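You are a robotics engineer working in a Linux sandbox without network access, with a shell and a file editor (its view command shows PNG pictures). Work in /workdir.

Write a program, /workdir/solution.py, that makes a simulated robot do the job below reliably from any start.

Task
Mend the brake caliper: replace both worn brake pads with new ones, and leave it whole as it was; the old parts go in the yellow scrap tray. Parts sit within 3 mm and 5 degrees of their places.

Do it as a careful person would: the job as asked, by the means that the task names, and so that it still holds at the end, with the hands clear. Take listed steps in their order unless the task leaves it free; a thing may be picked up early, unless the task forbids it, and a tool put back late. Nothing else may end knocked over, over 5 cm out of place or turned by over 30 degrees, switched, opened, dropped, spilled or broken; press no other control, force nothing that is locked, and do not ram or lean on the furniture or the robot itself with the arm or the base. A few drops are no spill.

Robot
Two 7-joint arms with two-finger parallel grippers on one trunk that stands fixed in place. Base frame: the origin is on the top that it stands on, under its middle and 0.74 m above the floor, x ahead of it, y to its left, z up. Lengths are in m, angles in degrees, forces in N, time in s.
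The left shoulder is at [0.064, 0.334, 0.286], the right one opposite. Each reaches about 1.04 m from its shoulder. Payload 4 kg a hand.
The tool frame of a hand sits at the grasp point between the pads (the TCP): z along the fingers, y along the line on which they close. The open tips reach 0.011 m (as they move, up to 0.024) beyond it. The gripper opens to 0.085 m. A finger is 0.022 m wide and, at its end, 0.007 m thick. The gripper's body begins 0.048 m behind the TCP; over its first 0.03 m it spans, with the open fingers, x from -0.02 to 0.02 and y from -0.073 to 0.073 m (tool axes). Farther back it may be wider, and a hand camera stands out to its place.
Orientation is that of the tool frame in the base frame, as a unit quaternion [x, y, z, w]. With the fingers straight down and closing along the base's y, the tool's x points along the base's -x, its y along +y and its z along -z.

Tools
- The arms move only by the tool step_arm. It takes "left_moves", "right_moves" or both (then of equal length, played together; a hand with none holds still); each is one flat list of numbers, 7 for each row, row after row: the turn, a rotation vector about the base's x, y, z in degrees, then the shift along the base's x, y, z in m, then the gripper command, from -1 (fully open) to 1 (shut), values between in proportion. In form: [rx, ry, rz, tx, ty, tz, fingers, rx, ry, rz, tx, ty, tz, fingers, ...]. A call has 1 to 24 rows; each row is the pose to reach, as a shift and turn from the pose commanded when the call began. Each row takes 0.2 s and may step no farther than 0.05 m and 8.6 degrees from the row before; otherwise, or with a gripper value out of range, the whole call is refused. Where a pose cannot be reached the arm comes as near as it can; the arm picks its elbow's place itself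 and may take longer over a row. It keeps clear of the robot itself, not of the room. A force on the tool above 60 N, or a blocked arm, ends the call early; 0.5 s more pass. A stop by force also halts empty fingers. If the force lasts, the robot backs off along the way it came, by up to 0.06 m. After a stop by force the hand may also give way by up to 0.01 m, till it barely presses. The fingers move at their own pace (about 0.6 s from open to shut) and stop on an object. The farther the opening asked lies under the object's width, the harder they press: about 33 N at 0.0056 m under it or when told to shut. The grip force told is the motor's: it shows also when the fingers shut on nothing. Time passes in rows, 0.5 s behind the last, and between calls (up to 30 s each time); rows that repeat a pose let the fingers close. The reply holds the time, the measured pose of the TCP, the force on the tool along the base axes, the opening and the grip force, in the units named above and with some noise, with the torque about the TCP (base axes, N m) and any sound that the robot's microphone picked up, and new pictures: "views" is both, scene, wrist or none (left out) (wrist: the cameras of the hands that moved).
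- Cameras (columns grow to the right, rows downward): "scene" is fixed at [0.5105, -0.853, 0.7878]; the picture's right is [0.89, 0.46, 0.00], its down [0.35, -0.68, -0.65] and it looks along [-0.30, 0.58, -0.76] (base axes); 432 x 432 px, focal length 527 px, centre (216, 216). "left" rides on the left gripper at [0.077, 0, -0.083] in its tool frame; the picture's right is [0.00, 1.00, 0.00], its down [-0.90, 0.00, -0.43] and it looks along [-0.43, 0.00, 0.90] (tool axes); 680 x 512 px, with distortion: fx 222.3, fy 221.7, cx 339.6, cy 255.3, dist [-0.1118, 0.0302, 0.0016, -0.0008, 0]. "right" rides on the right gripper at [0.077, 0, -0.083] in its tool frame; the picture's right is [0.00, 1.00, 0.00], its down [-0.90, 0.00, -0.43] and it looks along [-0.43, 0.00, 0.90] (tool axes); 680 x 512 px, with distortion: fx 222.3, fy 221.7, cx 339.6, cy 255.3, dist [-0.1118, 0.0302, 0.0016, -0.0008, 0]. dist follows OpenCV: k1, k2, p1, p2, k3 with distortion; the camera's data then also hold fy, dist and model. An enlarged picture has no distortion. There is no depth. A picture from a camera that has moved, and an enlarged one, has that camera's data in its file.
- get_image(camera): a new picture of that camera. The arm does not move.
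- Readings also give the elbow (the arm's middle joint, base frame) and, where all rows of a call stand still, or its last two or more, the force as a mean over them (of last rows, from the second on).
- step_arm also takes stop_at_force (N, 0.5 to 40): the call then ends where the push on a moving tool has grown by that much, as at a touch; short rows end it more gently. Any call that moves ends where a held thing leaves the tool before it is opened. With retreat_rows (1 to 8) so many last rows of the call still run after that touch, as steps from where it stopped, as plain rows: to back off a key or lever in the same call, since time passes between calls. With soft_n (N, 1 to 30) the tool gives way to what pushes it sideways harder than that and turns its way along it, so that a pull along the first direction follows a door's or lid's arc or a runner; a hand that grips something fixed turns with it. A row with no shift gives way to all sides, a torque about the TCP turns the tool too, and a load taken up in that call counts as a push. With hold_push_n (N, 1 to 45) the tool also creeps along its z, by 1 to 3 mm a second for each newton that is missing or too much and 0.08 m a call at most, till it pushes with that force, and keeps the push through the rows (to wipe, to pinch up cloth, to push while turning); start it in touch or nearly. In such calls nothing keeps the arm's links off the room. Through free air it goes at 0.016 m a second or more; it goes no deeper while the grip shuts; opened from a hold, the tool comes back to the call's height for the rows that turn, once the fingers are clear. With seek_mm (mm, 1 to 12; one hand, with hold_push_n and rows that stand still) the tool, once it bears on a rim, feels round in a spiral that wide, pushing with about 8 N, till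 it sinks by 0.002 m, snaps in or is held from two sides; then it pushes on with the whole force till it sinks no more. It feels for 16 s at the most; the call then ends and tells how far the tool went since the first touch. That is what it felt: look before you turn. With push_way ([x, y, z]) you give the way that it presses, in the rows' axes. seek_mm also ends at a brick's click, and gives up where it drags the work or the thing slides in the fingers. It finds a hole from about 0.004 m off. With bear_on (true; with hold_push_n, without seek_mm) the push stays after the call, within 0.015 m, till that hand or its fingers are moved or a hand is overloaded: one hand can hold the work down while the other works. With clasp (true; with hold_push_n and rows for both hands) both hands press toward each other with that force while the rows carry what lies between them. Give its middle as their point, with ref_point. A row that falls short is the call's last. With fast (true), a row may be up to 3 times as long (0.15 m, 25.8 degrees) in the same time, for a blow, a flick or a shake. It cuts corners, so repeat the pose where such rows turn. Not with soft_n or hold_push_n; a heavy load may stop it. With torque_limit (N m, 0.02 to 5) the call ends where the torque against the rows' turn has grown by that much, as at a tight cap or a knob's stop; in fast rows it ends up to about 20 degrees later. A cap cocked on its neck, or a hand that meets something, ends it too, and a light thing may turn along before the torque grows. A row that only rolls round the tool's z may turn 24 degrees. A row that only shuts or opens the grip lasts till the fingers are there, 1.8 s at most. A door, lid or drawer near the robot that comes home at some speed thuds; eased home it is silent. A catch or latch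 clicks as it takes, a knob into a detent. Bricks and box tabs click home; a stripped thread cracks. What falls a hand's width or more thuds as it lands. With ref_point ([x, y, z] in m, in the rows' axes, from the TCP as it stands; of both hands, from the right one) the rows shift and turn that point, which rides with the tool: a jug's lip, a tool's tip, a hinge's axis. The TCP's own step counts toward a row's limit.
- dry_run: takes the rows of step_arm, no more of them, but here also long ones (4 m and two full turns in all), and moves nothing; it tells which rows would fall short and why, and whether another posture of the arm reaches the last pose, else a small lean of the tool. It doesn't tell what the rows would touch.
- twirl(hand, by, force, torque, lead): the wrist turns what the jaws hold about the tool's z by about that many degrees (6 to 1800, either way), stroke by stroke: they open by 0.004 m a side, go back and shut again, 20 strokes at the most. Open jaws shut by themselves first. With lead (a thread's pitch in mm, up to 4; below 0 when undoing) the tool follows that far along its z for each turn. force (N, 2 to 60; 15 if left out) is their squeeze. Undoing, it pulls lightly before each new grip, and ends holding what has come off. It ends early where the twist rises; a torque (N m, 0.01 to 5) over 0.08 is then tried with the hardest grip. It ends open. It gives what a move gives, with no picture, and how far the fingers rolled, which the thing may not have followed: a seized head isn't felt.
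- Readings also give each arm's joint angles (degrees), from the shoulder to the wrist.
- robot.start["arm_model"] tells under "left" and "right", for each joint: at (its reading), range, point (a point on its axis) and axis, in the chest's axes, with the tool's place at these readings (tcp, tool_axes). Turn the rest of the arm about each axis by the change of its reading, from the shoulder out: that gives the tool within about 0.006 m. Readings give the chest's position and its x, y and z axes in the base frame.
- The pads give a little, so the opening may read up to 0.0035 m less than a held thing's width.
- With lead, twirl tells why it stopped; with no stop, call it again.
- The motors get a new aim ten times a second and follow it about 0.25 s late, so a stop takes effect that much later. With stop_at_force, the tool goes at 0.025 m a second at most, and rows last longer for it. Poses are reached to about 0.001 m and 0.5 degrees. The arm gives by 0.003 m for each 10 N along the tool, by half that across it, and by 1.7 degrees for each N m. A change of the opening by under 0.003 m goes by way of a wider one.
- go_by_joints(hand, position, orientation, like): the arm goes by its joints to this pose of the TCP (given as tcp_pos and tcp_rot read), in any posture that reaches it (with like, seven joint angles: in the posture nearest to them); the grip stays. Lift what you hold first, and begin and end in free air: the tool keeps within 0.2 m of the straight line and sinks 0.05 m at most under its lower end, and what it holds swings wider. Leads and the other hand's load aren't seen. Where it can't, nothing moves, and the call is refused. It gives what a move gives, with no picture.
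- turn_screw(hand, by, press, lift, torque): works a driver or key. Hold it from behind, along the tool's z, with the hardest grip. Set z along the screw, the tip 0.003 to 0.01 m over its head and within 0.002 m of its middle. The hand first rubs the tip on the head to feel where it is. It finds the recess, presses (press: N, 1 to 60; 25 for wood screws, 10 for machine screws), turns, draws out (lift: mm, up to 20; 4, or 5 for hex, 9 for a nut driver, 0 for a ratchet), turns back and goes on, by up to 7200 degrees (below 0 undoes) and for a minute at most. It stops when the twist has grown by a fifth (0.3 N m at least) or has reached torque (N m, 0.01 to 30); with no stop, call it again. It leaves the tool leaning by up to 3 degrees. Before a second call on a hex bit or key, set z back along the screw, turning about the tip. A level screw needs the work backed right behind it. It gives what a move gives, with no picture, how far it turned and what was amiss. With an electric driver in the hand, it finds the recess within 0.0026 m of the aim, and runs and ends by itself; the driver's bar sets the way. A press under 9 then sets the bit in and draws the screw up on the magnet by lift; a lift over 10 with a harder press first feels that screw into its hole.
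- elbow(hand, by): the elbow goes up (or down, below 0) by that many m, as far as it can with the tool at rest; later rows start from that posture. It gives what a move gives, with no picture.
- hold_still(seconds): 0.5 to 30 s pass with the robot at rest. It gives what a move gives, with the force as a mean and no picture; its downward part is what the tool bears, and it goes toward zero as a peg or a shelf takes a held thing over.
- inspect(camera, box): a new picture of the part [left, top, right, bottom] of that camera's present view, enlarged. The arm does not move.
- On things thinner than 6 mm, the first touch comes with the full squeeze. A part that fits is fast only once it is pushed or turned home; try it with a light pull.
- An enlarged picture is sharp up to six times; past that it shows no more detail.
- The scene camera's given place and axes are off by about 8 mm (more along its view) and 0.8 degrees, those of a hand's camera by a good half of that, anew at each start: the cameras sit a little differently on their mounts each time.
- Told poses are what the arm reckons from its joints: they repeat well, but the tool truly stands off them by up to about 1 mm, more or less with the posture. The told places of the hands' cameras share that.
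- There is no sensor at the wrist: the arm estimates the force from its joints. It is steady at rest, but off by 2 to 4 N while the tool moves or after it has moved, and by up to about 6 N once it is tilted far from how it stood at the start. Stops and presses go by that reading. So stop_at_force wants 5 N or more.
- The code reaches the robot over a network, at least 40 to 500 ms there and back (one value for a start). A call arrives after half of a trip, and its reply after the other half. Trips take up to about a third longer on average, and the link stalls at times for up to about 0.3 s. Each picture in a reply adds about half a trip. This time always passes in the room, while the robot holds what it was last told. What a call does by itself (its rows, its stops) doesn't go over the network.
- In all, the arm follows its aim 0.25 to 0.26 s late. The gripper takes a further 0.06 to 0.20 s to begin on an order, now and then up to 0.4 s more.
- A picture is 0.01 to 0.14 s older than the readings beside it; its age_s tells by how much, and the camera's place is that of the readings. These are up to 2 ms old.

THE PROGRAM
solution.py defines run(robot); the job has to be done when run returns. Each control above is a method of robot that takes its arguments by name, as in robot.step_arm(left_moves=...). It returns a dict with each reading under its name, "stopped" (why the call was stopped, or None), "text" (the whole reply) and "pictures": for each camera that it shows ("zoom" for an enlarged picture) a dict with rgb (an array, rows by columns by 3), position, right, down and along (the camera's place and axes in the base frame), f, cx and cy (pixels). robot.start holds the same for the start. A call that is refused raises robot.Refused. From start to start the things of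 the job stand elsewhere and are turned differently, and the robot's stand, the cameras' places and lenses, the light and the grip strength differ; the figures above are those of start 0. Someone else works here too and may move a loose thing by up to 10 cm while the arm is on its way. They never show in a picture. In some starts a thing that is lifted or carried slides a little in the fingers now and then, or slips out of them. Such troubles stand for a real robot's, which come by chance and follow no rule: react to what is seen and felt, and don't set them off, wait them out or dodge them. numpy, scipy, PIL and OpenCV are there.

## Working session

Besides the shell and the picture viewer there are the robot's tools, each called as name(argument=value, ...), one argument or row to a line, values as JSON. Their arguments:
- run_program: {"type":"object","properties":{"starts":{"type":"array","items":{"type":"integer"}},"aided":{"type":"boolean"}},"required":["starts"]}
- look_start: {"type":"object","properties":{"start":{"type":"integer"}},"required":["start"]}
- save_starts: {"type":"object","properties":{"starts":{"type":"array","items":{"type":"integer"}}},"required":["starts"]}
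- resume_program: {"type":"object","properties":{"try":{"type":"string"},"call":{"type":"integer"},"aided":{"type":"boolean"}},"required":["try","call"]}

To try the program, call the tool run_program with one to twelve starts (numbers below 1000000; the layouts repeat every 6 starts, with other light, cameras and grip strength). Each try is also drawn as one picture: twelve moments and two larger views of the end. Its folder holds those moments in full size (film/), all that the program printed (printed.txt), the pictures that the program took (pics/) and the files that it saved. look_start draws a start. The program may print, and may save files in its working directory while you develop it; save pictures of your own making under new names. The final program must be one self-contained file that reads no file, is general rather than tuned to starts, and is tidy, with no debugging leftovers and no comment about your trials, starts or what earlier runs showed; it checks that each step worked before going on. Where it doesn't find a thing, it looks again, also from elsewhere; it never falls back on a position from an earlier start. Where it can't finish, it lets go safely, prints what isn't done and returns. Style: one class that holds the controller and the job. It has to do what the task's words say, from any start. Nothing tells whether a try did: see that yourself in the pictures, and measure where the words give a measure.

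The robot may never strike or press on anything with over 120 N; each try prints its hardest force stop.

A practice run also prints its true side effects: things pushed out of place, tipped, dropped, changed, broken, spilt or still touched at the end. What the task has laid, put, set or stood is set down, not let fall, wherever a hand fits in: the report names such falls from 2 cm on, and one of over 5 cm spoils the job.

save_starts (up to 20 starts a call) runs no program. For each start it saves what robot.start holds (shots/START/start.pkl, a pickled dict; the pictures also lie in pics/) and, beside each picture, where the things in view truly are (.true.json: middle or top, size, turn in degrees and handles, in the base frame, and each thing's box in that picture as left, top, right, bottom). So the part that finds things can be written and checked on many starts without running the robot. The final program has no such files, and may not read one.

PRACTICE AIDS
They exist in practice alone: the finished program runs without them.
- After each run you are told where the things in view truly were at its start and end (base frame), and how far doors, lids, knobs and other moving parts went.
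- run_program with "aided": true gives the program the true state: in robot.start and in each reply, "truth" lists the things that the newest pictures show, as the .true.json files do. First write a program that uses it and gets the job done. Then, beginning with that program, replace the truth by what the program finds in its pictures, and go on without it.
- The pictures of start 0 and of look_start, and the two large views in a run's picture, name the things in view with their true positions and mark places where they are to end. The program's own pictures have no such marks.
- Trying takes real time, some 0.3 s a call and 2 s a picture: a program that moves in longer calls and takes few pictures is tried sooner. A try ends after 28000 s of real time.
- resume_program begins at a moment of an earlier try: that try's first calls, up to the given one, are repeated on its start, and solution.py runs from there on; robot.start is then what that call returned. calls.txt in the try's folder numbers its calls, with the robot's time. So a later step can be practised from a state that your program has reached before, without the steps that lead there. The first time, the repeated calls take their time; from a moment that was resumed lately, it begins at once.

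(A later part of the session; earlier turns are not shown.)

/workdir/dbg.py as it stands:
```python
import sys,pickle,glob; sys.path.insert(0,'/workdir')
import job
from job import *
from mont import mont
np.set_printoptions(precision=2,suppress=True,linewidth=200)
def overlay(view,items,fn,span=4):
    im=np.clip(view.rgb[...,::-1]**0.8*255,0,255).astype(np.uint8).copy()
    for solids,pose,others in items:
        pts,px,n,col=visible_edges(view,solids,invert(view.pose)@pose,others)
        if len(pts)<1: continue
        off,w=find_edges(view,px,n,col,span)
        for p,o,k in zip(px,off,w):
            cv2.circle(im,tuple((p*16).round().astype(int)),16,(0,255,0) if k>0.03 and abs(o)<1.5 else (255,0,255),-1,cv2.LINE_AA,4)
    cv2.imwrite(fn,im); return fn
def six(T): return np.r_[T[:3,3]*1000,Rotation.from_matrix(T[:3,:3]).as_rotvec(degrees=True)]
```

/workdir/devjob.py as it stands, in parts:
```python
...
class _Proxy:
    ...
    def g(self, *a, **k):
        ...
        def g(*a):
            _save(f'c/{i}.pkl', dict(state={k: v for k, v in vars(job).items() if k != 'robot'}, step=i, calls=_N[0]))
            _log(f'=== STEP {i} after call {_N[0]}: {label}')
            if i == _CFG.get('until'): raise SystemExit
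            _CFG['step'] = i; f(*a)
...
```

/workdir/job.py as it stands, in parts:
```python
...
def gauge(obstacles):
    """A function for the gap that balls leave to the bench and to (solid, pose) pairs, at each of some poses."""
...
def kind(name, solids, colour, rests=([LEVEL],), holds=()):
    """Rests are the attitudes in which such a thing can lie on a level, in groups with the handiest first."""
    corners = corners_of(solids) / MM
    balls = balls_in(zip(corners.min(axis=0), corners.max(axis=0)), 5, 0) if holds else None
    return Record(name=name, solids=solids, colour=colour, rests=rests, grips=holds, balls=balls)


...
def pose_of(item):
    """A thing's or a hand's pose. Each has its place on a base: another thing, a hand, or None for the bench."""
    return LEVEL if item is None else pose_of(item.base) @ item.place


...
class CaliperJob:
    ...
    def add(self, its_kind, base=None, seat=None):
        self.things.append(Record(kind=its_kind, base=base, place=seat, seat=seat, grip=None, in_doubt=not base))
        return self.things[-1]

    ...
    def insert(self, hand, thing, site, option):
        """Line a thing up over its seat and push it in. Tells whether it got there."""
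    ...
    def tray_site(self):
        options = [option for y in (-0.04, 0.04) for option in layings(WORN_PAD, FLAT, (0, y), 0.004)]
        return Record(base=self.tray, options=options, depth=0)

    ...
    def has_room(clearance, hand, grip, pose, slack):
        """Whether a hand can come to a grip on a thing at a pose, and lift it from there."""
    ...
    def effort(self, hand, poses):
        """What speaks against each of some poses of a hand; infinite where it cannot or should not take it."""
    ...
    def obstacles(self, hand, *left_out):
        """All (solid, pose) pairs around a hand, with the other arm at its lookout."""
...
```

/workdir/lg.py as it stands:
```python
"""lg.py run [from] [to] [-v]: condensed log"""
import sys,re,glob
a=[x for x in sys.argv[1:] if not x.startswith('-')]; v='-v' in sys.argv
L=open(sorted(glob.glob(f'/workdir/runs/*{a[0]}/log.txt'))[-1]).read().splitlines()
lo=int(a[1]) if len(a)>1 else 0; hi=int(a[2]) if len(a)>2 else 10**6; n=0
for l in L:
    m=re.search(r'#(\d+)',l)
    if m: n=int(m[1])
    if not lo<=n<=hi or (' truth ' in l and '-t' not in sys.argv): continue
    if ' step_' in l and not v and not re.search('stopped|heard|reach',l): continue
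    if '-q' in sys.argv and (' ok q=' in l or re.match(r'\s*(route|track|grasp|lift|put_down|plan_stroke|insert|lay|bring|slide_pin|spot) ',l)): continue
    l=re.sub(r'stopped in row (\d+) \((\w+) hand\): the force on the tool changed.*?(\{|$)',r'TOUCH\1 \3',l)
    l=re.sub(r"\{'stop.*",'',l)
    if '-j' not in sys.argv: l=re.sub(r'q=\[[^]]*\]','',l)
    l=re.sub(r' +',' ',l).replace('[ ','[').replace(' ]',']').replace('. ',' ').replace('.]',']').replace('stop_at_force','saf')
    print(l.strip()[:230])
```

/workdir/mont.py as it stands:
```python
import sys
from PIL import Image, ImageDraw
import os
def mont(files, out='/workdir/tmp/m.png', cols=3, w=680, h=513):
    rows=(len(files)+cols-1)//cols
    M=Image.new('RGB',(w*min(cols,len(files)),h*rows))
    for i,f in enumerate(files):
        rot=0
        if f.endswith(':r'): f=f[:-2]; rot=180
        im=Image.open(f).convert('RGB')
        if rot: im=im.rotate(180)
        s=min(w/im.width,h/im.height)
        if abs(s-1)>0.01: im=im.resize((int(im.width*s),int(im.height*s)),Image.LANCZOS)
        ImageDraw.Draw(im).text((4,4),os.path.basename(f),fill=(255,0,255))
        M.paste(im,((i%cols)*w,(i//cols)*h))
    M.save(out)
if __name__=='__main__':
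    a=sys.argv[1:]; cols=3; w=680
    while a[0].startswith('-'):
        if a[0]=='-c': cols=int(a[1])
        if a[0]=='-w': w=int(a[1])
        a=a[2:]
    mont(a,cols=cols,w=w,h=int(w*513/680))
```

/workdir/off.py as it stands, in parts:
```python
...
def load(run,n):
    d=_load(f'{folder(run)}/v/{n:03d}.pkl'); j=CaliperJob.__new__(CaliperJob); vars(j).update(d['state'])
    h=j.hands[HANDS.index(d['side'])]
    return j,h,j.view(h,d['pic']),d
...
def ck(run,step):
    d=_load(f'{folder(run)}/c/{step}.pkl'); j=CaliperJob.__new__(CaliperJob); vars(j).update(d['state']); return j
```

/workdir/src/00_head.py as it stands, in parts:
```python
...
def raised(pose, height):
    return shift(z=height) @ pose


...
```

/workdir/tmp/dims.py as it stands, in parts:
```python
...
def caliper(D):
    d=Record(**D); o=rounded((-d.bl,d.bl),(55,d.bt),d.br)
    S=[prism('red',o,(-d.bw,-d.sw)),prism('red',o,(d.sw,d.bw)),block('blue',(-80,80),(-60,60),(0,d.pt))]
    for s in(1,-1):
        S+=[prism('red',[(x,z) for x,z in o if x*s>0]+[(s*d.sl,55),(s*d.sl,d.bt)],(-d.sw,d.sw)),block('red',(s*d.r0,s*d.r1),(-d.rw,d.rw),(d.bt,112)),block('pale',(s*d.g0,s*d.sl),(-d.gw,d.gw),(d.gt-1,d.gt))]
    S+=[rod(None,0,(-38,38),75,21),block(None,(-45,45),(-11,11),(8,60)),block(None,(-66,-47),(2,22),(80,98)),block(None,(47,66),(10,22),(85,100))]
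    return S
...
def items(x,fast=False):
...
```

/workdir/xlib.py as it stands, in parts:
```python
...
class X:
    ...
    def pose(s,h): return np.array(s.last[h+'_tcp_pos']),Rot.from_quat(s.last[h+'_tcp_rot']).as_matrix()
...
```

```bash
cd /workdir && ls runs | tail -8; python3 lg.py 015_start7 | head -60
```

```text
014_start8
015_start10
015_start102
015_start103
015_start105
015_start11
015_start7
015_start8
cwd /workdir/runs/015_start7
=== STEP 0 after call 0: find the caliper, the new pads and the scrap tray
locate caliper
spot left caliper
#16 found caliper q=0.96 [196 263 55] up [-0 -1 100] cpu 8 TRUE (201 264 56 y-98 t0)
locate pad board
spot left pad board
#18 found pad board q=0.87 [160 545 15] up [0 -1 100] cpu 4 TRUE (114 557 39 y-103 t1) (201 537 39 y-103 t1) (193 286 98 y-98 t90) (187 245 98 y-98 t90)
locate scrap tray
spot left scrap tray
#20 found scrap tray q=0.63 [229 1 22] up [-0 0 100] cpu 3 TRUE
=== STEP 1 after call 22: take the cover off
bring cover
route cover
-> left w=36 cost=0.4 z=[5 42 -91] to bench [80 140 0] up [0 0 100] z [-21 37 -91] cpu 0
grasp left cover
#25 refine caliper ok q=0.90 cm=0.94 q0=0.90 d=[-3.2 4.4 1.9 0.4 -0.1 0.2] place=[200.3 265.3 0.6 0 -0.1 -97.6]
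#25 refine cover ok q=0.98 cm=0.99 q0=0.98 d=[-0.7 0.2 -0.2 -0 0.5 -0.1] place=[-0.7 0.2 105.8 -0 0.5 -0.1]
#27 refine caliper ok q=0.97 cm=0.98 q0=0.97 d=[-0.2 0.4 -0 0.1 0 -0.1] place=[200.8 265.5 0.6 0.1 -0.2 -97.7]
#27 refine cover ok q=1.00 cm=0.99 q0=1.00 d=[0.1 -0 0.1 -0.1 -0.4 -0] place=[-0.6 0.2 105.8 -0.1 0.1 -0.1]
lift left cover
#30 step_15 l t=52.8 p=[199.6 257.5 204.7] F=[-1.7 -0.5 -1.0] gap=36.0 saf=25 {'heard': 'pop'}
#31 refine cover ok q=1.00 cm=1.00 q0=1.00 d=[0.6 -0 0 -0.1 0.4 0.1] place=[5 -0 28.8 -175.6 0.2 38.9]
route cover
-> left w=36 cost=0.4 held to bench [80 140 0] up [0 0 100] z [-21 36 -91] cpu 0
put_down left cover
#34 refine cover ok q=0.96 cm=0.99 q0=0.96 d=[0.1 0.1 0.1 0.1 -0 -0.1] place=[5 -0.1 28.7 -175.5 0.1 38.9]
lay left cover
#36 step_7 l t=62.5 p=[83.5 133.3 28.7] F=[-0.9 -0.4 0.6] gap=36.0 saf=6 TOUCH7
locate cover
#41 hold_0 r t=69.2 p=[359.4 -249.2 470.1] F=[2.3 -1.5 1.6] gap=85.3 seconds=0.5
#42 refine cover ok q=0.91 cm=0.99 q0=0.91 d=[0.2 -0.3 0.6 1.5 -1.8 -0.5] place=[79.8 139.7 0.6 0.5 -2.4 -60.5]
=== STEP 2 after call 42: draw the pins
slide_pin pin
plan_stroke pin
-> left [0 -12 16] z [-0 -50 -87] cost=1.0 0.029625 cpu 2
grasp left pin
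#46 refine caliper ok q=0.75 cm=0.82 q0=0.75 d=[2.3 -0.5 -0.1 -0.3 0.1 -0.1] place=[199.9 263.3 0.5 -0.1 0.2 -97.8]
#46 refine pin FAIL q=0.35 cm=0.52 q0=0.00 d=[0.2 -17.7 -0.4 1 -0 2.2] place=[-21 -30 98 0 0 0]
!! InterruptedError the pin is not seen where it should be
locate pin
#49 hold_0 r t=83.6 p=[359.3 -249.2 470.2] F=[3.0 -0.2 0.4] gap=85.3 seconds=0.5
#50 refine pin ok q=0.59 cm=0.82 q0=0.59 d=[0.4 0.1 0 0 0 0.3] place=[-20.6 -30 98 0 0 0.3]
slide_pin pin
plan_stroke pin
-> left [0 -12 16] z [-0 -50 -87] cost=1.0 0.029625 cpu 2
grasp left pin
#54 refine caliper ok q=0.75 cm=0.82 q0=0.75 d=[-0.1 0.4 -0 0.1 0.1 -0.1] place=[200.3 263.4 0.5 0.1 0.2 -97.9]
#54 refine pin FAIL q=0.39 cm=0.52 q0=0.00 d=[-0.2 -17.7 -0.4 1 -0 1.7] place=[-20.6 -30 98 0 0 0.3]
!! InterruptedError the pin is not seen where it should be
locate pin
#57 hold_0 r t=98.1 p=[359.3 -249.1 470.2] F=[1.9 0.3 0.6] gap=85.3 seconds=0.5
#58 refine pin ok q=0.71 cm=0.83 q0=0.71 d=[-0.2 -0.5 0 -0 0 -0.4] place=[-20.8 -30 98 -0 -0 -0.1]
slide_pin pin
plan_stroke pin
-> left [0 -12 16] z [-0 -50 -87] cost=1.0 0.029625000046833112 cpu 2
grasp left pin
#62 refine caliper ok q=0.77 cm=0.84 q0=0.77 d=[0.4 -0.4 0.3 -0.1 -0.1 0.2] place=[199.8 263.1 0.8 -0 0.2 -97.7]
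#62 refine pin FAIL q=0.26 cm=0.52 q0=0.00 d=[0.1 -17.7 -0.4 1 -0 2.6] place=[-20.8 -30 98 -0 -0 -0.1]
!! InterruptedError the pin is not seen where it should beTraceback (most recent call last):
  File "/workdir/lg.py", line 16, in <module>
    print(l.strip()[:230])
    ~~~~~^^^^^^^^^^^^^^^^^
BrokenPipeError: [Errno 32] Broken pipe
```

```bash
cd /workdir && python3 lg.py 015_start11 | grep -n -i "pin\|!!" | head -30;  python3 lg.py 015_start103 | grep -n -i "pin\|!!" | head -14
```

```text
38:=== STEP 2 after call 43: draw the pins
39:slide_pin pin
40:plan_stroke pin
42:grasp left pin
44:#47 refine pin ok q=0.85 cm=0.79 q0=0.85 d=[-0.3 0.1 0 -0 0 -0.9] place=[-21.3 -30 98 -0 0 -0.9]
46:#49 refine pin ok q=0.74 cm=0.76 q0=0.74 d=[0.1 -0.1 -0 -0 -0 0.5] place=[-21.1 -30 98 -0 -0 -0.4]
48:#56 refine pin ok q=0.89 cm=0.95 q0=0.89 d=[-2 -1 -3.7 4.6 0.2 -2.4] place=[-23.3 -69.5 94.2 4.6 0.1 -2.4]
49:slide_pin pin
50:plan_stroke pin
52:grasp left pin
54:#60 refine pin FAIL q=0.46 cm=0.55 q0=0.00 d=[-0.2 -17.5 -0.4 1 0 -1.5] place=[21 -30 98 0 0 0]
55:!! InterruptedError the pin is not seen where it should be
56:locate pin
58:#64 refine pin FAIL q=0.38 cm=0.80 q0=0.38 d=[-0.3 -5.8 -0 -0 -0 0.9] place=[21 -30 98 0 0 0]
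59:spot left pin
63:#68 refine pin ok q=0.51 cm=0.74 q0=0.51 d=[-0.1 -0 -0 -0 0 -1.5] place=[20.9 -30 98 -0 0 -1.5]
64:slide_pin pin
65:plan_stroke pin
67:grasp left pin
69:#72 refine pin FAIL q=0.47 cm=0.54 q0=0.00 d=[0.3 -17.4 -0.4 1 0 0.1] place=[20.9 -30 98 -0 0 -1.5]
70:!! InterruptedError the pin is not seen where it should be
71:locate pin
73:#76 refine pin ok q=0.64 cm=0.81 q0=0.64 d=[0.1 0.3 0 0 0 1.8] place=[21 -30 98 0 -0 0.3]
74:slide_pin pin
75:plan_stroke pin
77:grasp left pin
79:#80 refine pin FAIL q=0.45 cm=0.51 q0=0.00 d=[-0.3 -17.5 -0.4 1 0 -1.9] place=[21 -30 98 0 -0 0.3]
80:!! InterruptedError the pin is not seen where it should be
81:locate pin
83:#84 refine pin ok q=0.80 cm=0.82 q0=0.80 d=[-0.3 0.3 0 -0 0 -0.1] place=[20.7 -30 98 0 -0 0.2]
29:!! InterruptedError the cover keeps slipping out of the fingers
57:!! InterruptedError the cover is not seen where it should be
80:=== STEP 2 after call 93: draw the pins
81:slide_pin pin
82:plan_stroke pin
84:grasp left pin
86:#97 refine pin ok q=0.63 cm=0.65 q0=0.63 d=[-0.1 0.8 -0 0 -0 -1.4] place=[-21.1 -30 98 0 -0 -1.4]
88:#99 refine pin FAIL q=0.31 cm=0.51 q0=0.00 d=[0.4 -11.4 0 -0 -0 1.1] place=[-21.1 -30 98 0 -0 -1.4]
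89:!! InterruptedError the pin is not seen where it should be
90:locate pin
92:#103 refine pin ok q=0.62 cm=0.78 q0=0.62 d=[-0.4 0.1 0 -0 -0 0.2] place=[-21.6 -30 98 0 0 -1.2]
93:slide_pin pin
94:plan_stroke pin
96:grasp left pinException ignored on flushing sys.stdout:
BrokenPipeError: [Errno 32] Broken pipe
```

```bash
cd /workdir && python3 - <<'E'
from mont import mont
mont(['runs/015_start7/o/046_pin.jpg','runs/015_start11/o/060_pin.jpg','runs/015_start103/o/099_pin.jpg','runs/015_start11/o/049_pin.jpg'],cols=2,w=680,h=512)
E
```

```text
(no output)
```

View /workdir/tmp/m.png

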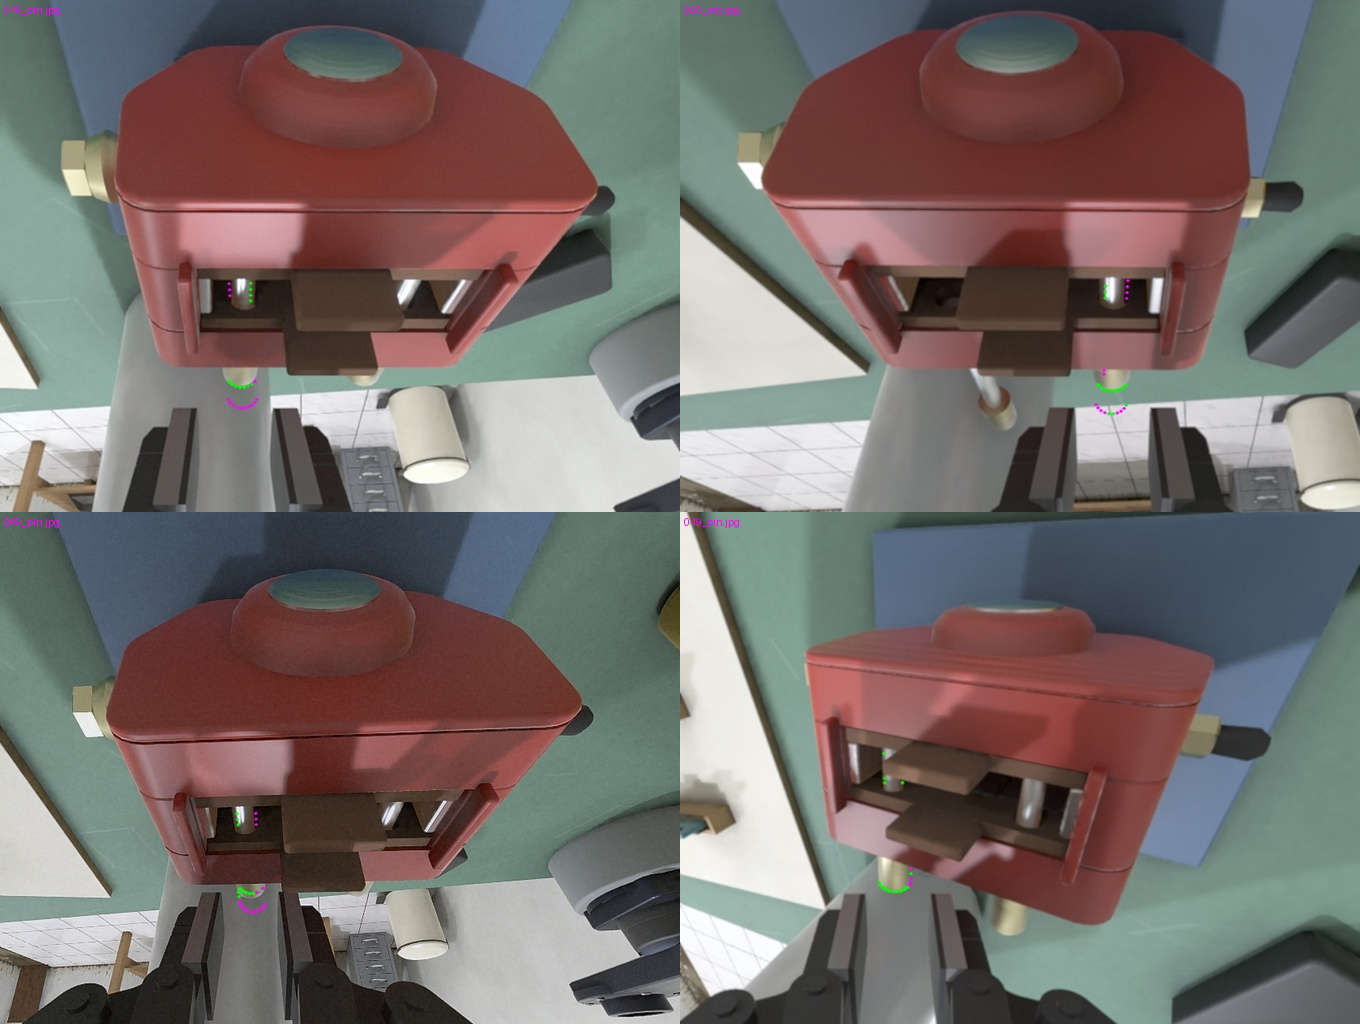

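```bash
cd /workdir && python3 lg.py 015_start10 -q 2>/dev/null | tail -14; echo ------; python3 lg.py 015_start102 -q 2>/dev/null | sed -n 8,60p
```

```text
#20 found scrap tray q=0.73 [196 -17 11] up [-3 -1 100] cpu 3 TRUE
=== STEP 1 after call 22: take the cover off
-> right w=36 cost=0.4 z=[-7 -50 -86] to bench [80 -200 0] up [0 0 100] z [-0 -50 -87] cpu 0
#30 step_15 r t=50.6 p=[208 -302.3 204.1] F=[2.3 0.7 -1.1] gap=35.9 saf=25 {'heard': 'pop'}
-> right w=36 cost=0.4 held to bench [80 -200 0] up [0 0 100] z [0 -48 -88] cpu 0
#36 step_6 r t=60.3 p=[79.9 -190.7 30.8] F=[1.4 -1.7 0.6] gap=35.9 saf=6 TOUCH6
locate cover
#41 hold_0 r t=66.5 p=[80.2 -185.6 187.3] F=[0.6 0.4 0.9] gap=44.7 seconds=0.5
=== STEP 2 after call 42: draw the pins
-> right [-0 -17 18] z [0 9 -100] cost=0.5 0.0395 cpu 0
-> right [-0 -18 18] z [0 17 -98] cost=0.5 0.0395 cpu 0
=== STEP 3 after call 68: lay the worn pads in the scrap tray
-> NO ROUTE cpu 7
!! RuntimeError no hand can get at the worn pad
------
#20 found scrap tray q=0.67 [231 -22 20] up [-0 0 100] cpu 3 TRUE
=== STEP 1 after call 22: take the cover off
-> right w=36 cost=0.4 z=[4 -50 -86] to bench [100 -180 0] up [0 0 100] z [-25 -43 -87] cpu 0
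#30 step_15 r t=53.5 p=[227.3 -292.8 203.7] F=[-0.2 -0.6 -1.6] gap=36.0 saf=25 {'head pan, tilt': [-38.9, 68.8], 'heard': 'pop'}
-> right w=36 cost=0.4 held to bench [100 -180 0] up [0 0 100] z [-25 -43 -87] cpu 0
** DROP cover from [133.2 -202 132]
#32 step_7 r t=56.3 p=[105.2 -171.2 136.8] F=[-0.9 -0.1 2.1] gap=40.8 {'head pan, tilt': [-38.9, 68.8], 'heard': 'thud'}
!! InterruptedError the cover keeps slipping out of the fingers
locate cover
#36 hold_0 r t=62.0 p=[100.3 -212.4 184.6] F=[-1.0 -1.4 -0.5] gap=29.9 seconds=0.5 {'head pan, tilt': [-38.9, 68.8]}
#37 refine cover FAIL q=0.07 cm=0.20 q0=0.07 d=[8.2 4.5 0.6 0.1 0.3 0.8] place=[100.2 -180.2 0 0 0 0]
#39 found cover q=0.87 [140 -202 6] up [4 -5 -100] cpu 10 TRUE (139 -202 10 y55 t0)
-> left w=36 cost=1.0 z=[-30 -36 -88] to bench [50 -180 40] up [100 0 0] z [-87 0 -50] cpu 1
#49 step_15 l t=95.6 p=[144.3 -194.3 71.1] F=[-2.7 3.3 -0.5] gap=0.0 saf=25 stopped in row 11 (left hand): the held thing left the tool; the commanded pose is now the {'head pan, tilt': [-38.9, 68.8]}
!! InterruptedError the cover keeps slipping out of the fingers
locate cover
#52 hold_0 r t=101.5 p=[360.1 -250.4 470.6] F=[-1.5 0.1 0.2] gap=29.9 seconds=0.5 {'head pan, tilt': [-38.9, 68.8]}
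#53 refine cover FAIL q=0.15 cm=0.53 q0=0.15 d=[7.1 -3 -0.7 0.2 -0.8 -0.6] place=[137.5 -203.3 0 0 0 0]
#55 found cover q=0.90 [140 -200 9] up [-9 -2 100] cpu 9 TRUE (141 -199 10 y56 t0)
-> left w=36 cost=1.0 z=[-31 -43 -85] to bench [129 -155 40] up [-100 0 0] z [-71 -41 -57] cpu 1
-> left w=36 cost=1.0 held to bench [129 -155 40] up [-100 0 0] z [-72 -38 -58] cpu 0
locate cover
#75 hold_0 r t=150.2 p=[360.1 -250.3 470.6] F=[-0.2 -1.0 0.3] gap=29.9 seconds=0.5 {'head pan, tilt': [-38.9, 68.8]}
-> left w=36 cost=1.0 z=[56 33 -76] to bench [120 -160 0] up [0 0 100] z [-38 -66 -64] cpu 0
!! InterruptedError the arm does not get to the cover
-> left w=36 cost=0.4 z=[62 36 -70] to bench [120 -160 0] up [0 0 100] z [-71 0 -71] cpu 0
!! InterruptedError the arm does not get to the cover
-> left w=36 cost=1.0 z=[56 33 -76] to bench [120 -160 0] up [0 0 100] z [-38 -66 -64] cpu 0
!! InterruptedError the arm does not get to the cover
-> left w=36 cost=1.2 z=[71 41 -57] to bench [120 -160 0] up [0 0 100] z [-57 0 -82] cpu 0
!! InterruptedError the arm does not get to the cover
-> left w=36 cost=0.4 z=[75 43 -49] to bench [120 -160 0] up [0 0 100] z [-43 -25 -87] cpu 0
!! InterruptedError the arm does not get to the cover
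-> left w=36 cost=1.9 z=[62 36 -70] to bench [120 -160 0] up [0 0 100] z [-71 0 -71] cpu 0
!! InterruptedError the arm does not get to the cover
-> left w=36 cost=1.9 z=[62 36 -70] to bench [120 -160 0] up [0 0 100] z [-35 -61 -71] cpu 0
!! InterruptedError the arm does not get to the cover
-> left w=36 cost=0.4 z=[62 36 -70] to bench [120 -160 0] up [0 0 100] z [-71 0 -71] cpu 0
!! InterruptedError the arm does not get to the cover
-> left w=36 cost=1.0 z=[56 33 -76] to bench [120 -160 0] up [0 0 100] z [-38 -66 -64] cpu 0
!! InterruptedError the arm does not get to the cover
-> left w=36 cost=1.2 z=[71 41 -57] to bench [120 -160 0] up [0 0 100] z [-57 0 -82] cpu 0
!! InterruptedError the arm does not get to the cover
-> left w=36 cost=0.4 z=[75 43 -49] to bench [120 -160 0] up [0 0 100] z [-43 -25 -87] cpu 0
!! InterruptedError the arm does not get to the cover
-> left w=36 cost=1.9 z=[62 36 -70] to bench [120 -160 0] up [0 0 100] z [-71 0 -71] cpu 0
!! InterruptedError the arm does not get to the cover
-> left w=36 cost=1.9 z=[62 36 -70] to bench [120 -160 0] up [0 0 100] z [-71 0 -71] cpu 0
!! InterruptedError the arm does not get to the cover
-> left w=36 cost=1.9 z=[62 36 -70] to bench [120 -160 0] up [0 0 100] z [-35 -61 -71] cpu 0
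!! InterruptedError the arm does not get to the cover
-> left w=36 cost=1.9 z=[75 43 -49] to bench [120 -160 0] up [0 0 100] z [-50 0 -87] cpu 0
!! InterruptedError the arm does not get to the cover
```

```bash
cd /workdir && python3 lg.py 015_start105 -q 2>/dev/null | sed -n 8,70p
```

```text
#20 found scrap tray q=0.63 [61 166 20] up [-2 1 100] cpu 3 TRUE
=== STEP 1 after call 22: take the cover off
-> left w=36 cost=0.0 z=[-17 3 -98] to bench [340 340 0] up [0 0 100] z [-15 9 -98] cpu 0
#30 step_15 l t=57.8 p=[321.2 211.7 201.8] F=[0.2 -1.4 -0.9] gap=35.8 saf=25 {'heard': 'pop'}
-> left w=36 cost=0.0 held to bench [220 100 0] up [0 0 100] z [-14 8 -99] cpu 0
** DROP cover from [305.4 184.9 172.6]
!! InterruptedError the cover keeps slipping out of the fingers
locate cover
#36 hold_0 r t=66.1 p=[359.6 -250 469.5] F=[-0.6 -0.6 -1.0] gap=85.1 seconds=0.5
#37 refine cover FAIL q=0.05 cm=0.19 q0=0.05 d=[1.5 -1.1 -0.2 0.1 -0.1 -0.1] place=[287.5 160 0 0 0 0]
#39 found cover q=0.92 [314 189 120] up [0 36 93] cpu 11 TRUE (314 188 119 y169 t21)
-> left w=36 cost=0.0 z=[-2 37 -93] to bench [220 100 0] up [0 0 100] z [-8 4 -100] cpu 0
-> left w=36 cost=0.0 held to bench [220 100 0] up [0 0 100] z [-6 5 -100] cpu 0
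#54 step_7 l t=106.3 p=[221.2 99.5 24.1] F=[-0.6 -2.0 1.2] gap=35.8 saf=6 TOUCH7
locate cover
#58 hold_0 r t=112.5 p=[359.5 -250 469.6] F=[1.7 -1.1 -1.3] gap=85.1 seconds=0.5
=== STEP 2 after call 59: draw the pins
-> left [-0 -15 18] z [0 0 -100] cost=0.5 0.0395 cpu 0
-> left [-0 -15 18] z [0 0 -100] cost=0.5 0.0395 cpu 0
=== STEP 3 after call 86: lay the worn pads in the scrap tray
-> left w=22 cost=0.0 z=[-3 -17 -98] to scrap tray [22 -53 6] up [0 -87 50] z [-64 40 -66] cpu 1
-> left w=22 cost=0.0 held to scrap tray [22 -53 6] up [0 -87 50] z [-64 40 -65] cpu 0
** DROP worn pad from [234.1 158 155.1]
#99 step_8 l t=203.1 p=[213.5 157.7 178.1] F=[1.2 -1.1 0.1] gap=27.2 {'heard': 'thud'}
!! InterruptedError the worn pad keeps slipping out of the fingers
locate worn pad
#103 hold_0 r t=208.5 p=[359.6 -249.9 469.6] F=[0.5 0.3 -0.9] gap=85.1 seconds=0.5
#104 refine worn pad FAIL q=0.00 cm=0.00 q0=0.00 d=[2.7 -0.5 -0.1 -0 -0.2 -0.1] place=[194.1 194.3 3 90 0 0]
#106 found worn pad q=0.89 [215 57 -2] up [-5 -100 3] cpu 7 TRUE (216 59 3 y14 t90) (322 220 90 y-11 t0)
-> NO ROUTE cpu 3
!! RuntimeError no hand can get at the worn pad
```

```bash
cd /workdir && cat > tmp/a.py <<'E'
from off import *
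import time
j=ck('015_start10',3)
print(six(j.caliper.place),six(j.tray.place),six(j.board.place))
for pad in j.worn_pads:
    start=pose_of(pad); G=pad.kind.grips; poses=np.array([g.pose for g in G])
    for hand in j.hands:
        e=j.effort(hand,start@poses); ga=gauge(j.obstacles(hand,pad)+[(p,start) for p in pad.kind.solids])
        ok=[i for i in np.where(np.isfinite(e))[0] if j.has_room(ga,hand,G[i],start,0)]
        print(hand.side,np.isfinite(e).sum(),len(ok))
        print(sorted({(round(G[i].width*1e3),)+tuple((G[i].pose[:3,2]*100).round().astype(int).tolist())+(int(np.sign(G[i].pose[1,0])),) for i in ok}))
        site=j.tray_site(); gg=gauge(j.obstacles(hand,pad)); n=[0,0,0]
        for o in site.options:
            goal=pose_of(site.base)@o.place
            ee=j.effort(hand,goal@poses[ok]) if ok else []
            for k in np.where(np.isfinite(ee))[0]:
                n[0]+=1
                if gg(pad.kind.balls,[raised(goal,.004),raised(pose_of(site.base)@o.rest,.004)]).min()>0:
                    n[1]+=1; n[2]+=j.has_room(gg,hand,G[ok[k]],goal,0.0005)
        print(n)
E
python3 - < tmp/a.py
```

```text
[ 205.8 -310.3    0.5    0.     0.2   83.3] [196.6 -17.8  -9.   -2.    1.1  84.8] [ 203.8 -582.5   -0.4    0.6    0.3   86.4]
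left 738 9
[(22, 0, 0, -100, -1), (22, 0, 9, -100, -1)]
[520, 0, 0]
right 221 53
[(22, 0, 17, -98, -1), (22, 0, 26, -97, -1), (22, 0, 34, -94, -1), (22, 0, 42, -91, -1), (22, 0, 50, -87, -1), (22, 0, 57, -82, -1), (22, 0, 64, -77, -1), (22, 0, 71, -71, -1), (22, 0, 77, -64, -1), (22, 0, 82, -57, -1), (22, 0, 87, -50, -1), (22, 0, 91, -42, -1), (22, 0, 94, -34, -1), (22, 0, 97, -26, -1)]
[3627, 0, 0]
left 713 19
[(22, 0, 0, -100, -1), (22, 0, 0, -100, 1), (22, 0, 9, -100, -1), (22, 0, 9, -100, 1)]
[1100, 0, 0]
right 235 45
[(22, 0, -97, -26, 1), (22, 0, -94, -34, 1), (22, 0, -91, -42, 1), (22, 0, -87, -50, 1), (22, 0, -82, -57, 1), (22, 0, -77, -64, 1), (22, 0, -71, -71, 1), (22, 0, -64, -77, 1), (22, 0, -57, -82, 1), (22, 0, -50, -87, 1), (22, 0, -42, -91, 1), (22, 0, -34, -94, 1), (22, 0, -26, -97, 1), (22, 0, -17, -98, 1), (22, 0, -9, -100, 1)]
[3078, 0, 0]
```

```bash
cd /workdir && python3 - <<'E'
import json,glob
seen={}
for f in sorted(glob.glob('shots/*/pics/*.true.json')):
    d=json.load(open(f)); s=f.split('/')[1]
    L=d if isinstance(d,list) else d.get('things',d)
    for t in L:
        if 'size' in t: seen.setdefault(t['name'],{}).setdefault(tuple(t['size']),set()).add(int(s))
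for k,v in seen.items(): print(k,{a:sorted(b) for a,b in v.items()})
E
python3 - <<'E'
import sys; sys.path.insert(0,'/workdir')
from mont import mont
mont(['/workdir/runs/015_start10/o/020_found_scrap.jpg','/workdir/runs/015_start102/o/039_found_cover.jpg','/workdir/runs/015_start102/o/055_found_cover.jpg','/workdir/runs/015_start105/o/106_found_worn.jpg'],cols=2,w=680,h=512)
E
```

```text
brake caliper {(0.16, 0.12, 0.112): [0, 1, 2, 3, 4, 5, 6, 7, 8, 9, 10, 11, 12, 13, 14, 15, 16, 17]}
new brake pad {(0.065, 0.009, 0.06): [0, 1, 2, 3, 4, 5, 6, 7, 8, 9, 10, 11, 12, 13, 14, 15, 16, 17]}
pad pin {(0.012, 0.012, 0.072): [0, 1, 2, 3, 4, 5, 6, 7, 8, 9, 10, 11, 12, 13, 14, 15, 16, 17]}
dust cover {(0.079, 0.036, 0.02): [0, 1, 2, 3, 4, 5, 6, 7, 8, 9, 10, 11, 12, 13, 14, 15, 16, 17]}
yellow scrap tray {(0.154, 0.184): [0, 1, 2, 3, 4, 5, 6, 7, 8, 9, 10, 11, 12, 13, 14, 15, 16, 17], (0.17, 0.2, 0.04): [0, 1, 2, 3, 4, 5, 6, 7, 8, 11, 12, 13, 14, 16, 17]}
brake pad board {(0.22, 0.28, 0.031): [0, 2, 3, 4, 5, 6, 7, 8, 9, 10, 11, 12, 13, 14, 15, 16]}
brake caliper leaflet {(0.42, 0.193, 0.265): [1, 2, 3, 5, 7, 8, 9, 11, 13, 14, 15, 17]}
washing basket {(0.285, 0.51, 0.085): [7, 11, 13, 14]}
```

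View /workdir/tmp/m.png

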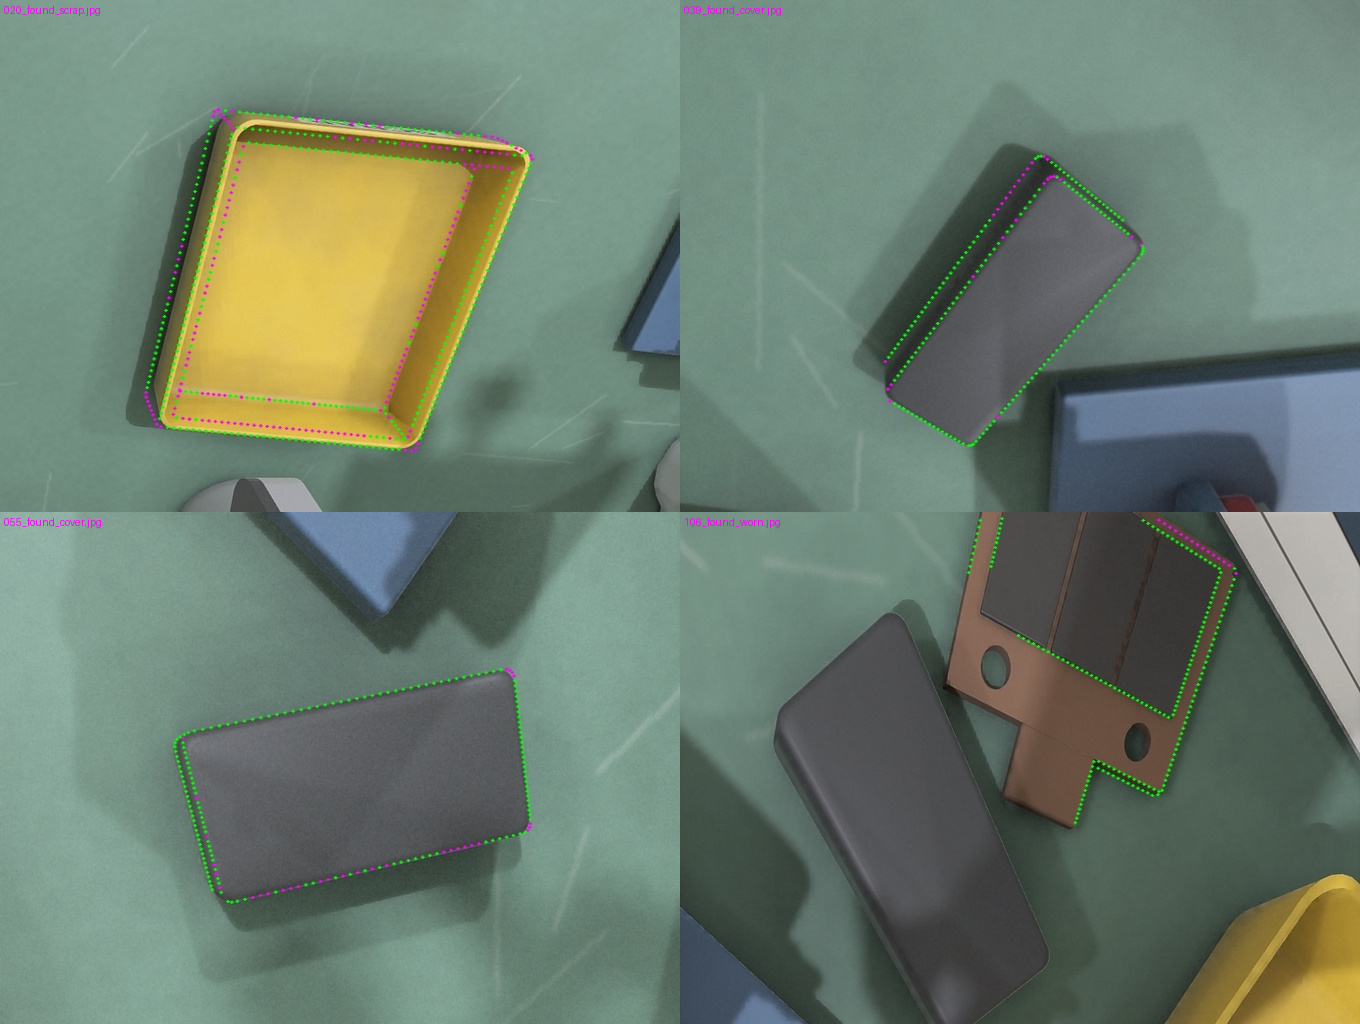

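```bash
cd /workdir && grep -h "refine scrap" runs/015_start8/log.txt runs/014_start6/log.txt | cut -c1-170; cat tmp/dims.py | head -50; python3 - <<'E'
import sys,glob; sys.path.insert(0,'/workdir')
from mont import mont
F=sorted(glob.glob('/workdir/runs/015_start8/o/*scrap*.jpg'))+sorted(glob.glob('/workdir/runs/015_start7/o/*scrap*.jpg'))+sorted(glob.glob('/workdir/runs/015_start105/o/*scrap*.jpg'))
print(F); mont(F[:6],cols=3,w=600,h=452)
E
```

```text
     #82 refine scrap tray FAIL q=0.46 cm=0.86 q0=0.46 d=[ 5.2  0.9  3.2 -0.3 -1.1 -0.6] place=[174.2   9.2  -4.3  -0.4   1.1  70.5]
   #85 refine scrap tray ok q=0.75 cm=1.00 q0=0.75 d=[ 8.2 -9.8  2.  -0.2 -1.3 -0.4] place=[186.3  13.7  -2.5   0.1  -0.1  70.2]
     #87 refine scrap tray ok q=0.76 cm=0.98 q0=0.76 d=[-2.6 -2.2  1.2 -0.1  0.1 -0. ] place=[187.4  10.5  -1.3  -0.   -0.1  70.1]
     #120 refine scrap tray ok q=0.77 cm=0.99 q0=0.77 d=[-1.9  2.2  0.4  0.1  0.1  0.2] place=[184.7   9.4  -0.9   0.    0.1  70.3]
   #226 refine scrap tray ok q=0.77 cm=0.98 q0=0.77 d=[ 4.8  0.2 -0.3 -0.  -0.1 -0.1] place=[186.1  14.   -1.2   0.1  -0.1  70.2]
   #90 refine scrap tray ok sh=0.50 cm=0.98 d=[-2.3 -0.4  0.4  0.   0.2 -0.1] place=[ 232.9  -21.2    0.7   -0.     0.  -123.5]
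   #108 refine scrap tray ok sh=0.61 cm=0.99 d=[ 1.8  2.3 -0.7  0.1 -0.  -0.2] place=[ 233.8  -23.9   -0.     0.    -0.  -123.7]
import sys,json,os; sys.path.insert(0,'/workdir')
from dbg import *
MOUNT=shift(.0767,0,-.0829); a=np.radians(25.5); MOUNT[:3,:3]=np.array([[0,1,0],[-np.cos(a),0,-np.sin(a)],[-np.sin(a),0,np.cos(a)]]).T
D=dict(bl=47,bw=29,bt=106,br=8,sl=33.3,sw=11.5,r0=34,r1=36.5,rw=15,pt=8,px=21,pz=97.7,hr=6,h0=-47,gw=6,g0=30,gt=103,
       tip=11,fl=37.5,fw=11,fr=4,f1=1.3,f2=7.3,f0=0.,cl=39.5,cw=18,cr=3,ct=126,
       ph=46,tw=11,hx=21,hz=37.7,hR=3.8,lw=29,l0=2,l1=30,pl=32.5,pth=2,Hl=37.5,Hw=9.5,Hi=33.5,Hj=5.5,Hy=-2.5,Ht=22)
if os.path.exists('tmp/dims.json'): D.update(json.load(open('tmp/dims.json')))
def caliper(D):
    d=Record(**D); o=rounded((-d.bl,d.bl),(55,d.bt),d.br)
    S=[prism('red',o,(-d.bw,-d.sw)),prism('red',o,(d.sw,d.bw)),block('blue',(-80,80),(-60,60),(0,d.pt))]
    for s in(1,-1):
        S+=[prism('red',[(x,z) for x,z in o if x*s>0]+[(s*d.sl,55),(s*d.sl,d.bt)],(-d.sw,d.sw)),block('red',(s*d.r0,s*d.r1),(-d.rw,d.rw),(d.bt,112)),block('pale',(s*d.g0,s*d.sl),(-d.gw,d.gw),(d.gt-1,d.gt))]
    S+=[rod(None,0,(-38,38),75,21),block(None,(-45,45),(-11,11),(8,60)),block(None,(-66,-47),(2,22),(80,98)),block(None,(47,66),(10,22),(85,100))]
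    return S
def pins(D):
    d=Record(**D); return [rod('gold',s*d.px,(d.h0,-d.bw),d.pz,d.hr) for s in(1,-1)]
def cover(D):
    d=Record(**D); P=[]
    for t in np.radians([0,30,60,90]):
        k=d.cr*(1-np.cos(t)); P+=[(x,y,d.ct-d.cr*(1-np.sin(t))) for x,y in rounded((-d.cl+k,d.cl-k),(-d.cw+k,d.cw-k),d.cr-k+0.2)]
    return [solid('dark',P+[(x,y,106) for x,y in rounded((-d.cl,d.cl),(-d.cw,d.cw),d.cr+0.2)])]
def fingers(D,gap):
    d=Record(**D); g=gap*500; tip=d.tip+np.sqrt(57.5**2-(g-5.7)**2)-44; o=[(x,z) for x,z in rounded((-d.fw,d.fw),(tip-d.fl,tip),d.fr) if z>tip-10]+[(d.fw,tip-d.fl),(-d.fw,tip-d.fl)]
    S=[]
    for s in(1,-1):
        S+=[prism('dark',o,(s*(g+d.f0),s*(g+d.f1))),prism('grey',o,(s*(g+d.f1),s*(g+d.f2))),block(None,(-8,8),(s*(g+7),s*(g+14)),(tip-40,tip-6)),solid(None,[(x,s*y,z) for x in(-14,14) for y,z in[(g+1,tip-38),(g+13,tip-37),(g+33,tip-45),(70,-80),(7,-80)]])]
    return S
def pad(D):
    d=Record(**D)
    return [block('teal',(-d.pl,d.pl),(-d.pth,d.pth),(0,d.ph)),block('teal',(-d.tw,d.tw),(-d.pth,d.pth),(d.ph,60)),block('grey',(-d.lw,d.lw),(-7,-d.pth),(d.l0,d.l1))]
def holder(D):
    d=Record(**D); z=(0,d.Ht)
    return [b for s in(1,-1) for b in(block('wood',(-d.Hl,d.Hl),(d.Hy+s*d.Hj,d.Hy+s*d.Hw),z),block('wood',(s*d.Hi,s*d.Hl),(d.Hy-d.Hj,d.Hy+d.Hj),z))]
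wp=[block(None,(-33,33),(-11,11),(60,106.2)),block(None,(-11,11),(-11,11),(60,120))]
V=[]
def load(f,run,kind):
    d=pickle.load(open(glob.glob(f)[0],'rb')); st=d['state'];T=shift(*st['left_tcp_pos']);T[:3,:3]=told_pose(d['pic'])[:3,:3]@MOUNT[:3,:3].T
    V.append(Record(view=make_view(d['pic'],G[run],T@MOUNT),tool=T,gap=st['left_finger_gap'],run=run,kind=kind,off=d['pic']['position']-(T@MOUNT)[:3,3]))
G=[colour_gains([pickle.load(open(f'shots/{s}/start.pkl','rb'))['pictures']['left']['rgb']]) for s in(3,9)]
for i in(5,6,7,8): load(f'runs/007*/d/{i:02d}*pkl',1,'cover')
for i in(9,10,11,12,13,14,15): load(f'runs/007*/d/{i:02d}*pkl',1,'pad' if i<12 else 'fing')
for i in(1,2): load(f'runs/004*/d/{i:02d}*pkl',0,'cover')
for i in range(9,15): load(f'runs/006*/d/{i:02d}*pkl',0,'empty')
for r in(0,1):
    m=np.mean([v.off for v in V if v.run==r],0)
    for v in V:
        if v.run==r: v.tool[:3,3]+=v.off-m
keys=[k for k in D if k not in('bt','hx','hz','hR','ct','pl','l0','r0','r1','sl','cw')]; nk=len(keys)
C=shift(.3203,.2112)@turn('z',169); P=shift(.559,.261,.009)@turn('z',-171)@shift(y=.0025)
def unpack(x):
['/workdir/runs/015_start8/o/020_found_scrap.jpg', '/workdir/runs/015_start8/o/082_scrap.jpg', '/workdir/runs/015_start8/o/085_scrap.jpg', '/workdir/runs/015_start8/o/087_scrap.jpg', '/workdir/runs/015_start8/o/120_scrap.jpg', '/workdir/runs/015_start8/o/226_scrap.jpg', '/workdir/runs/015_start7/o/020_found_scrap.jpg', '/workdir/runs/015_start105/o/020_found_scrap.jpg']
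```

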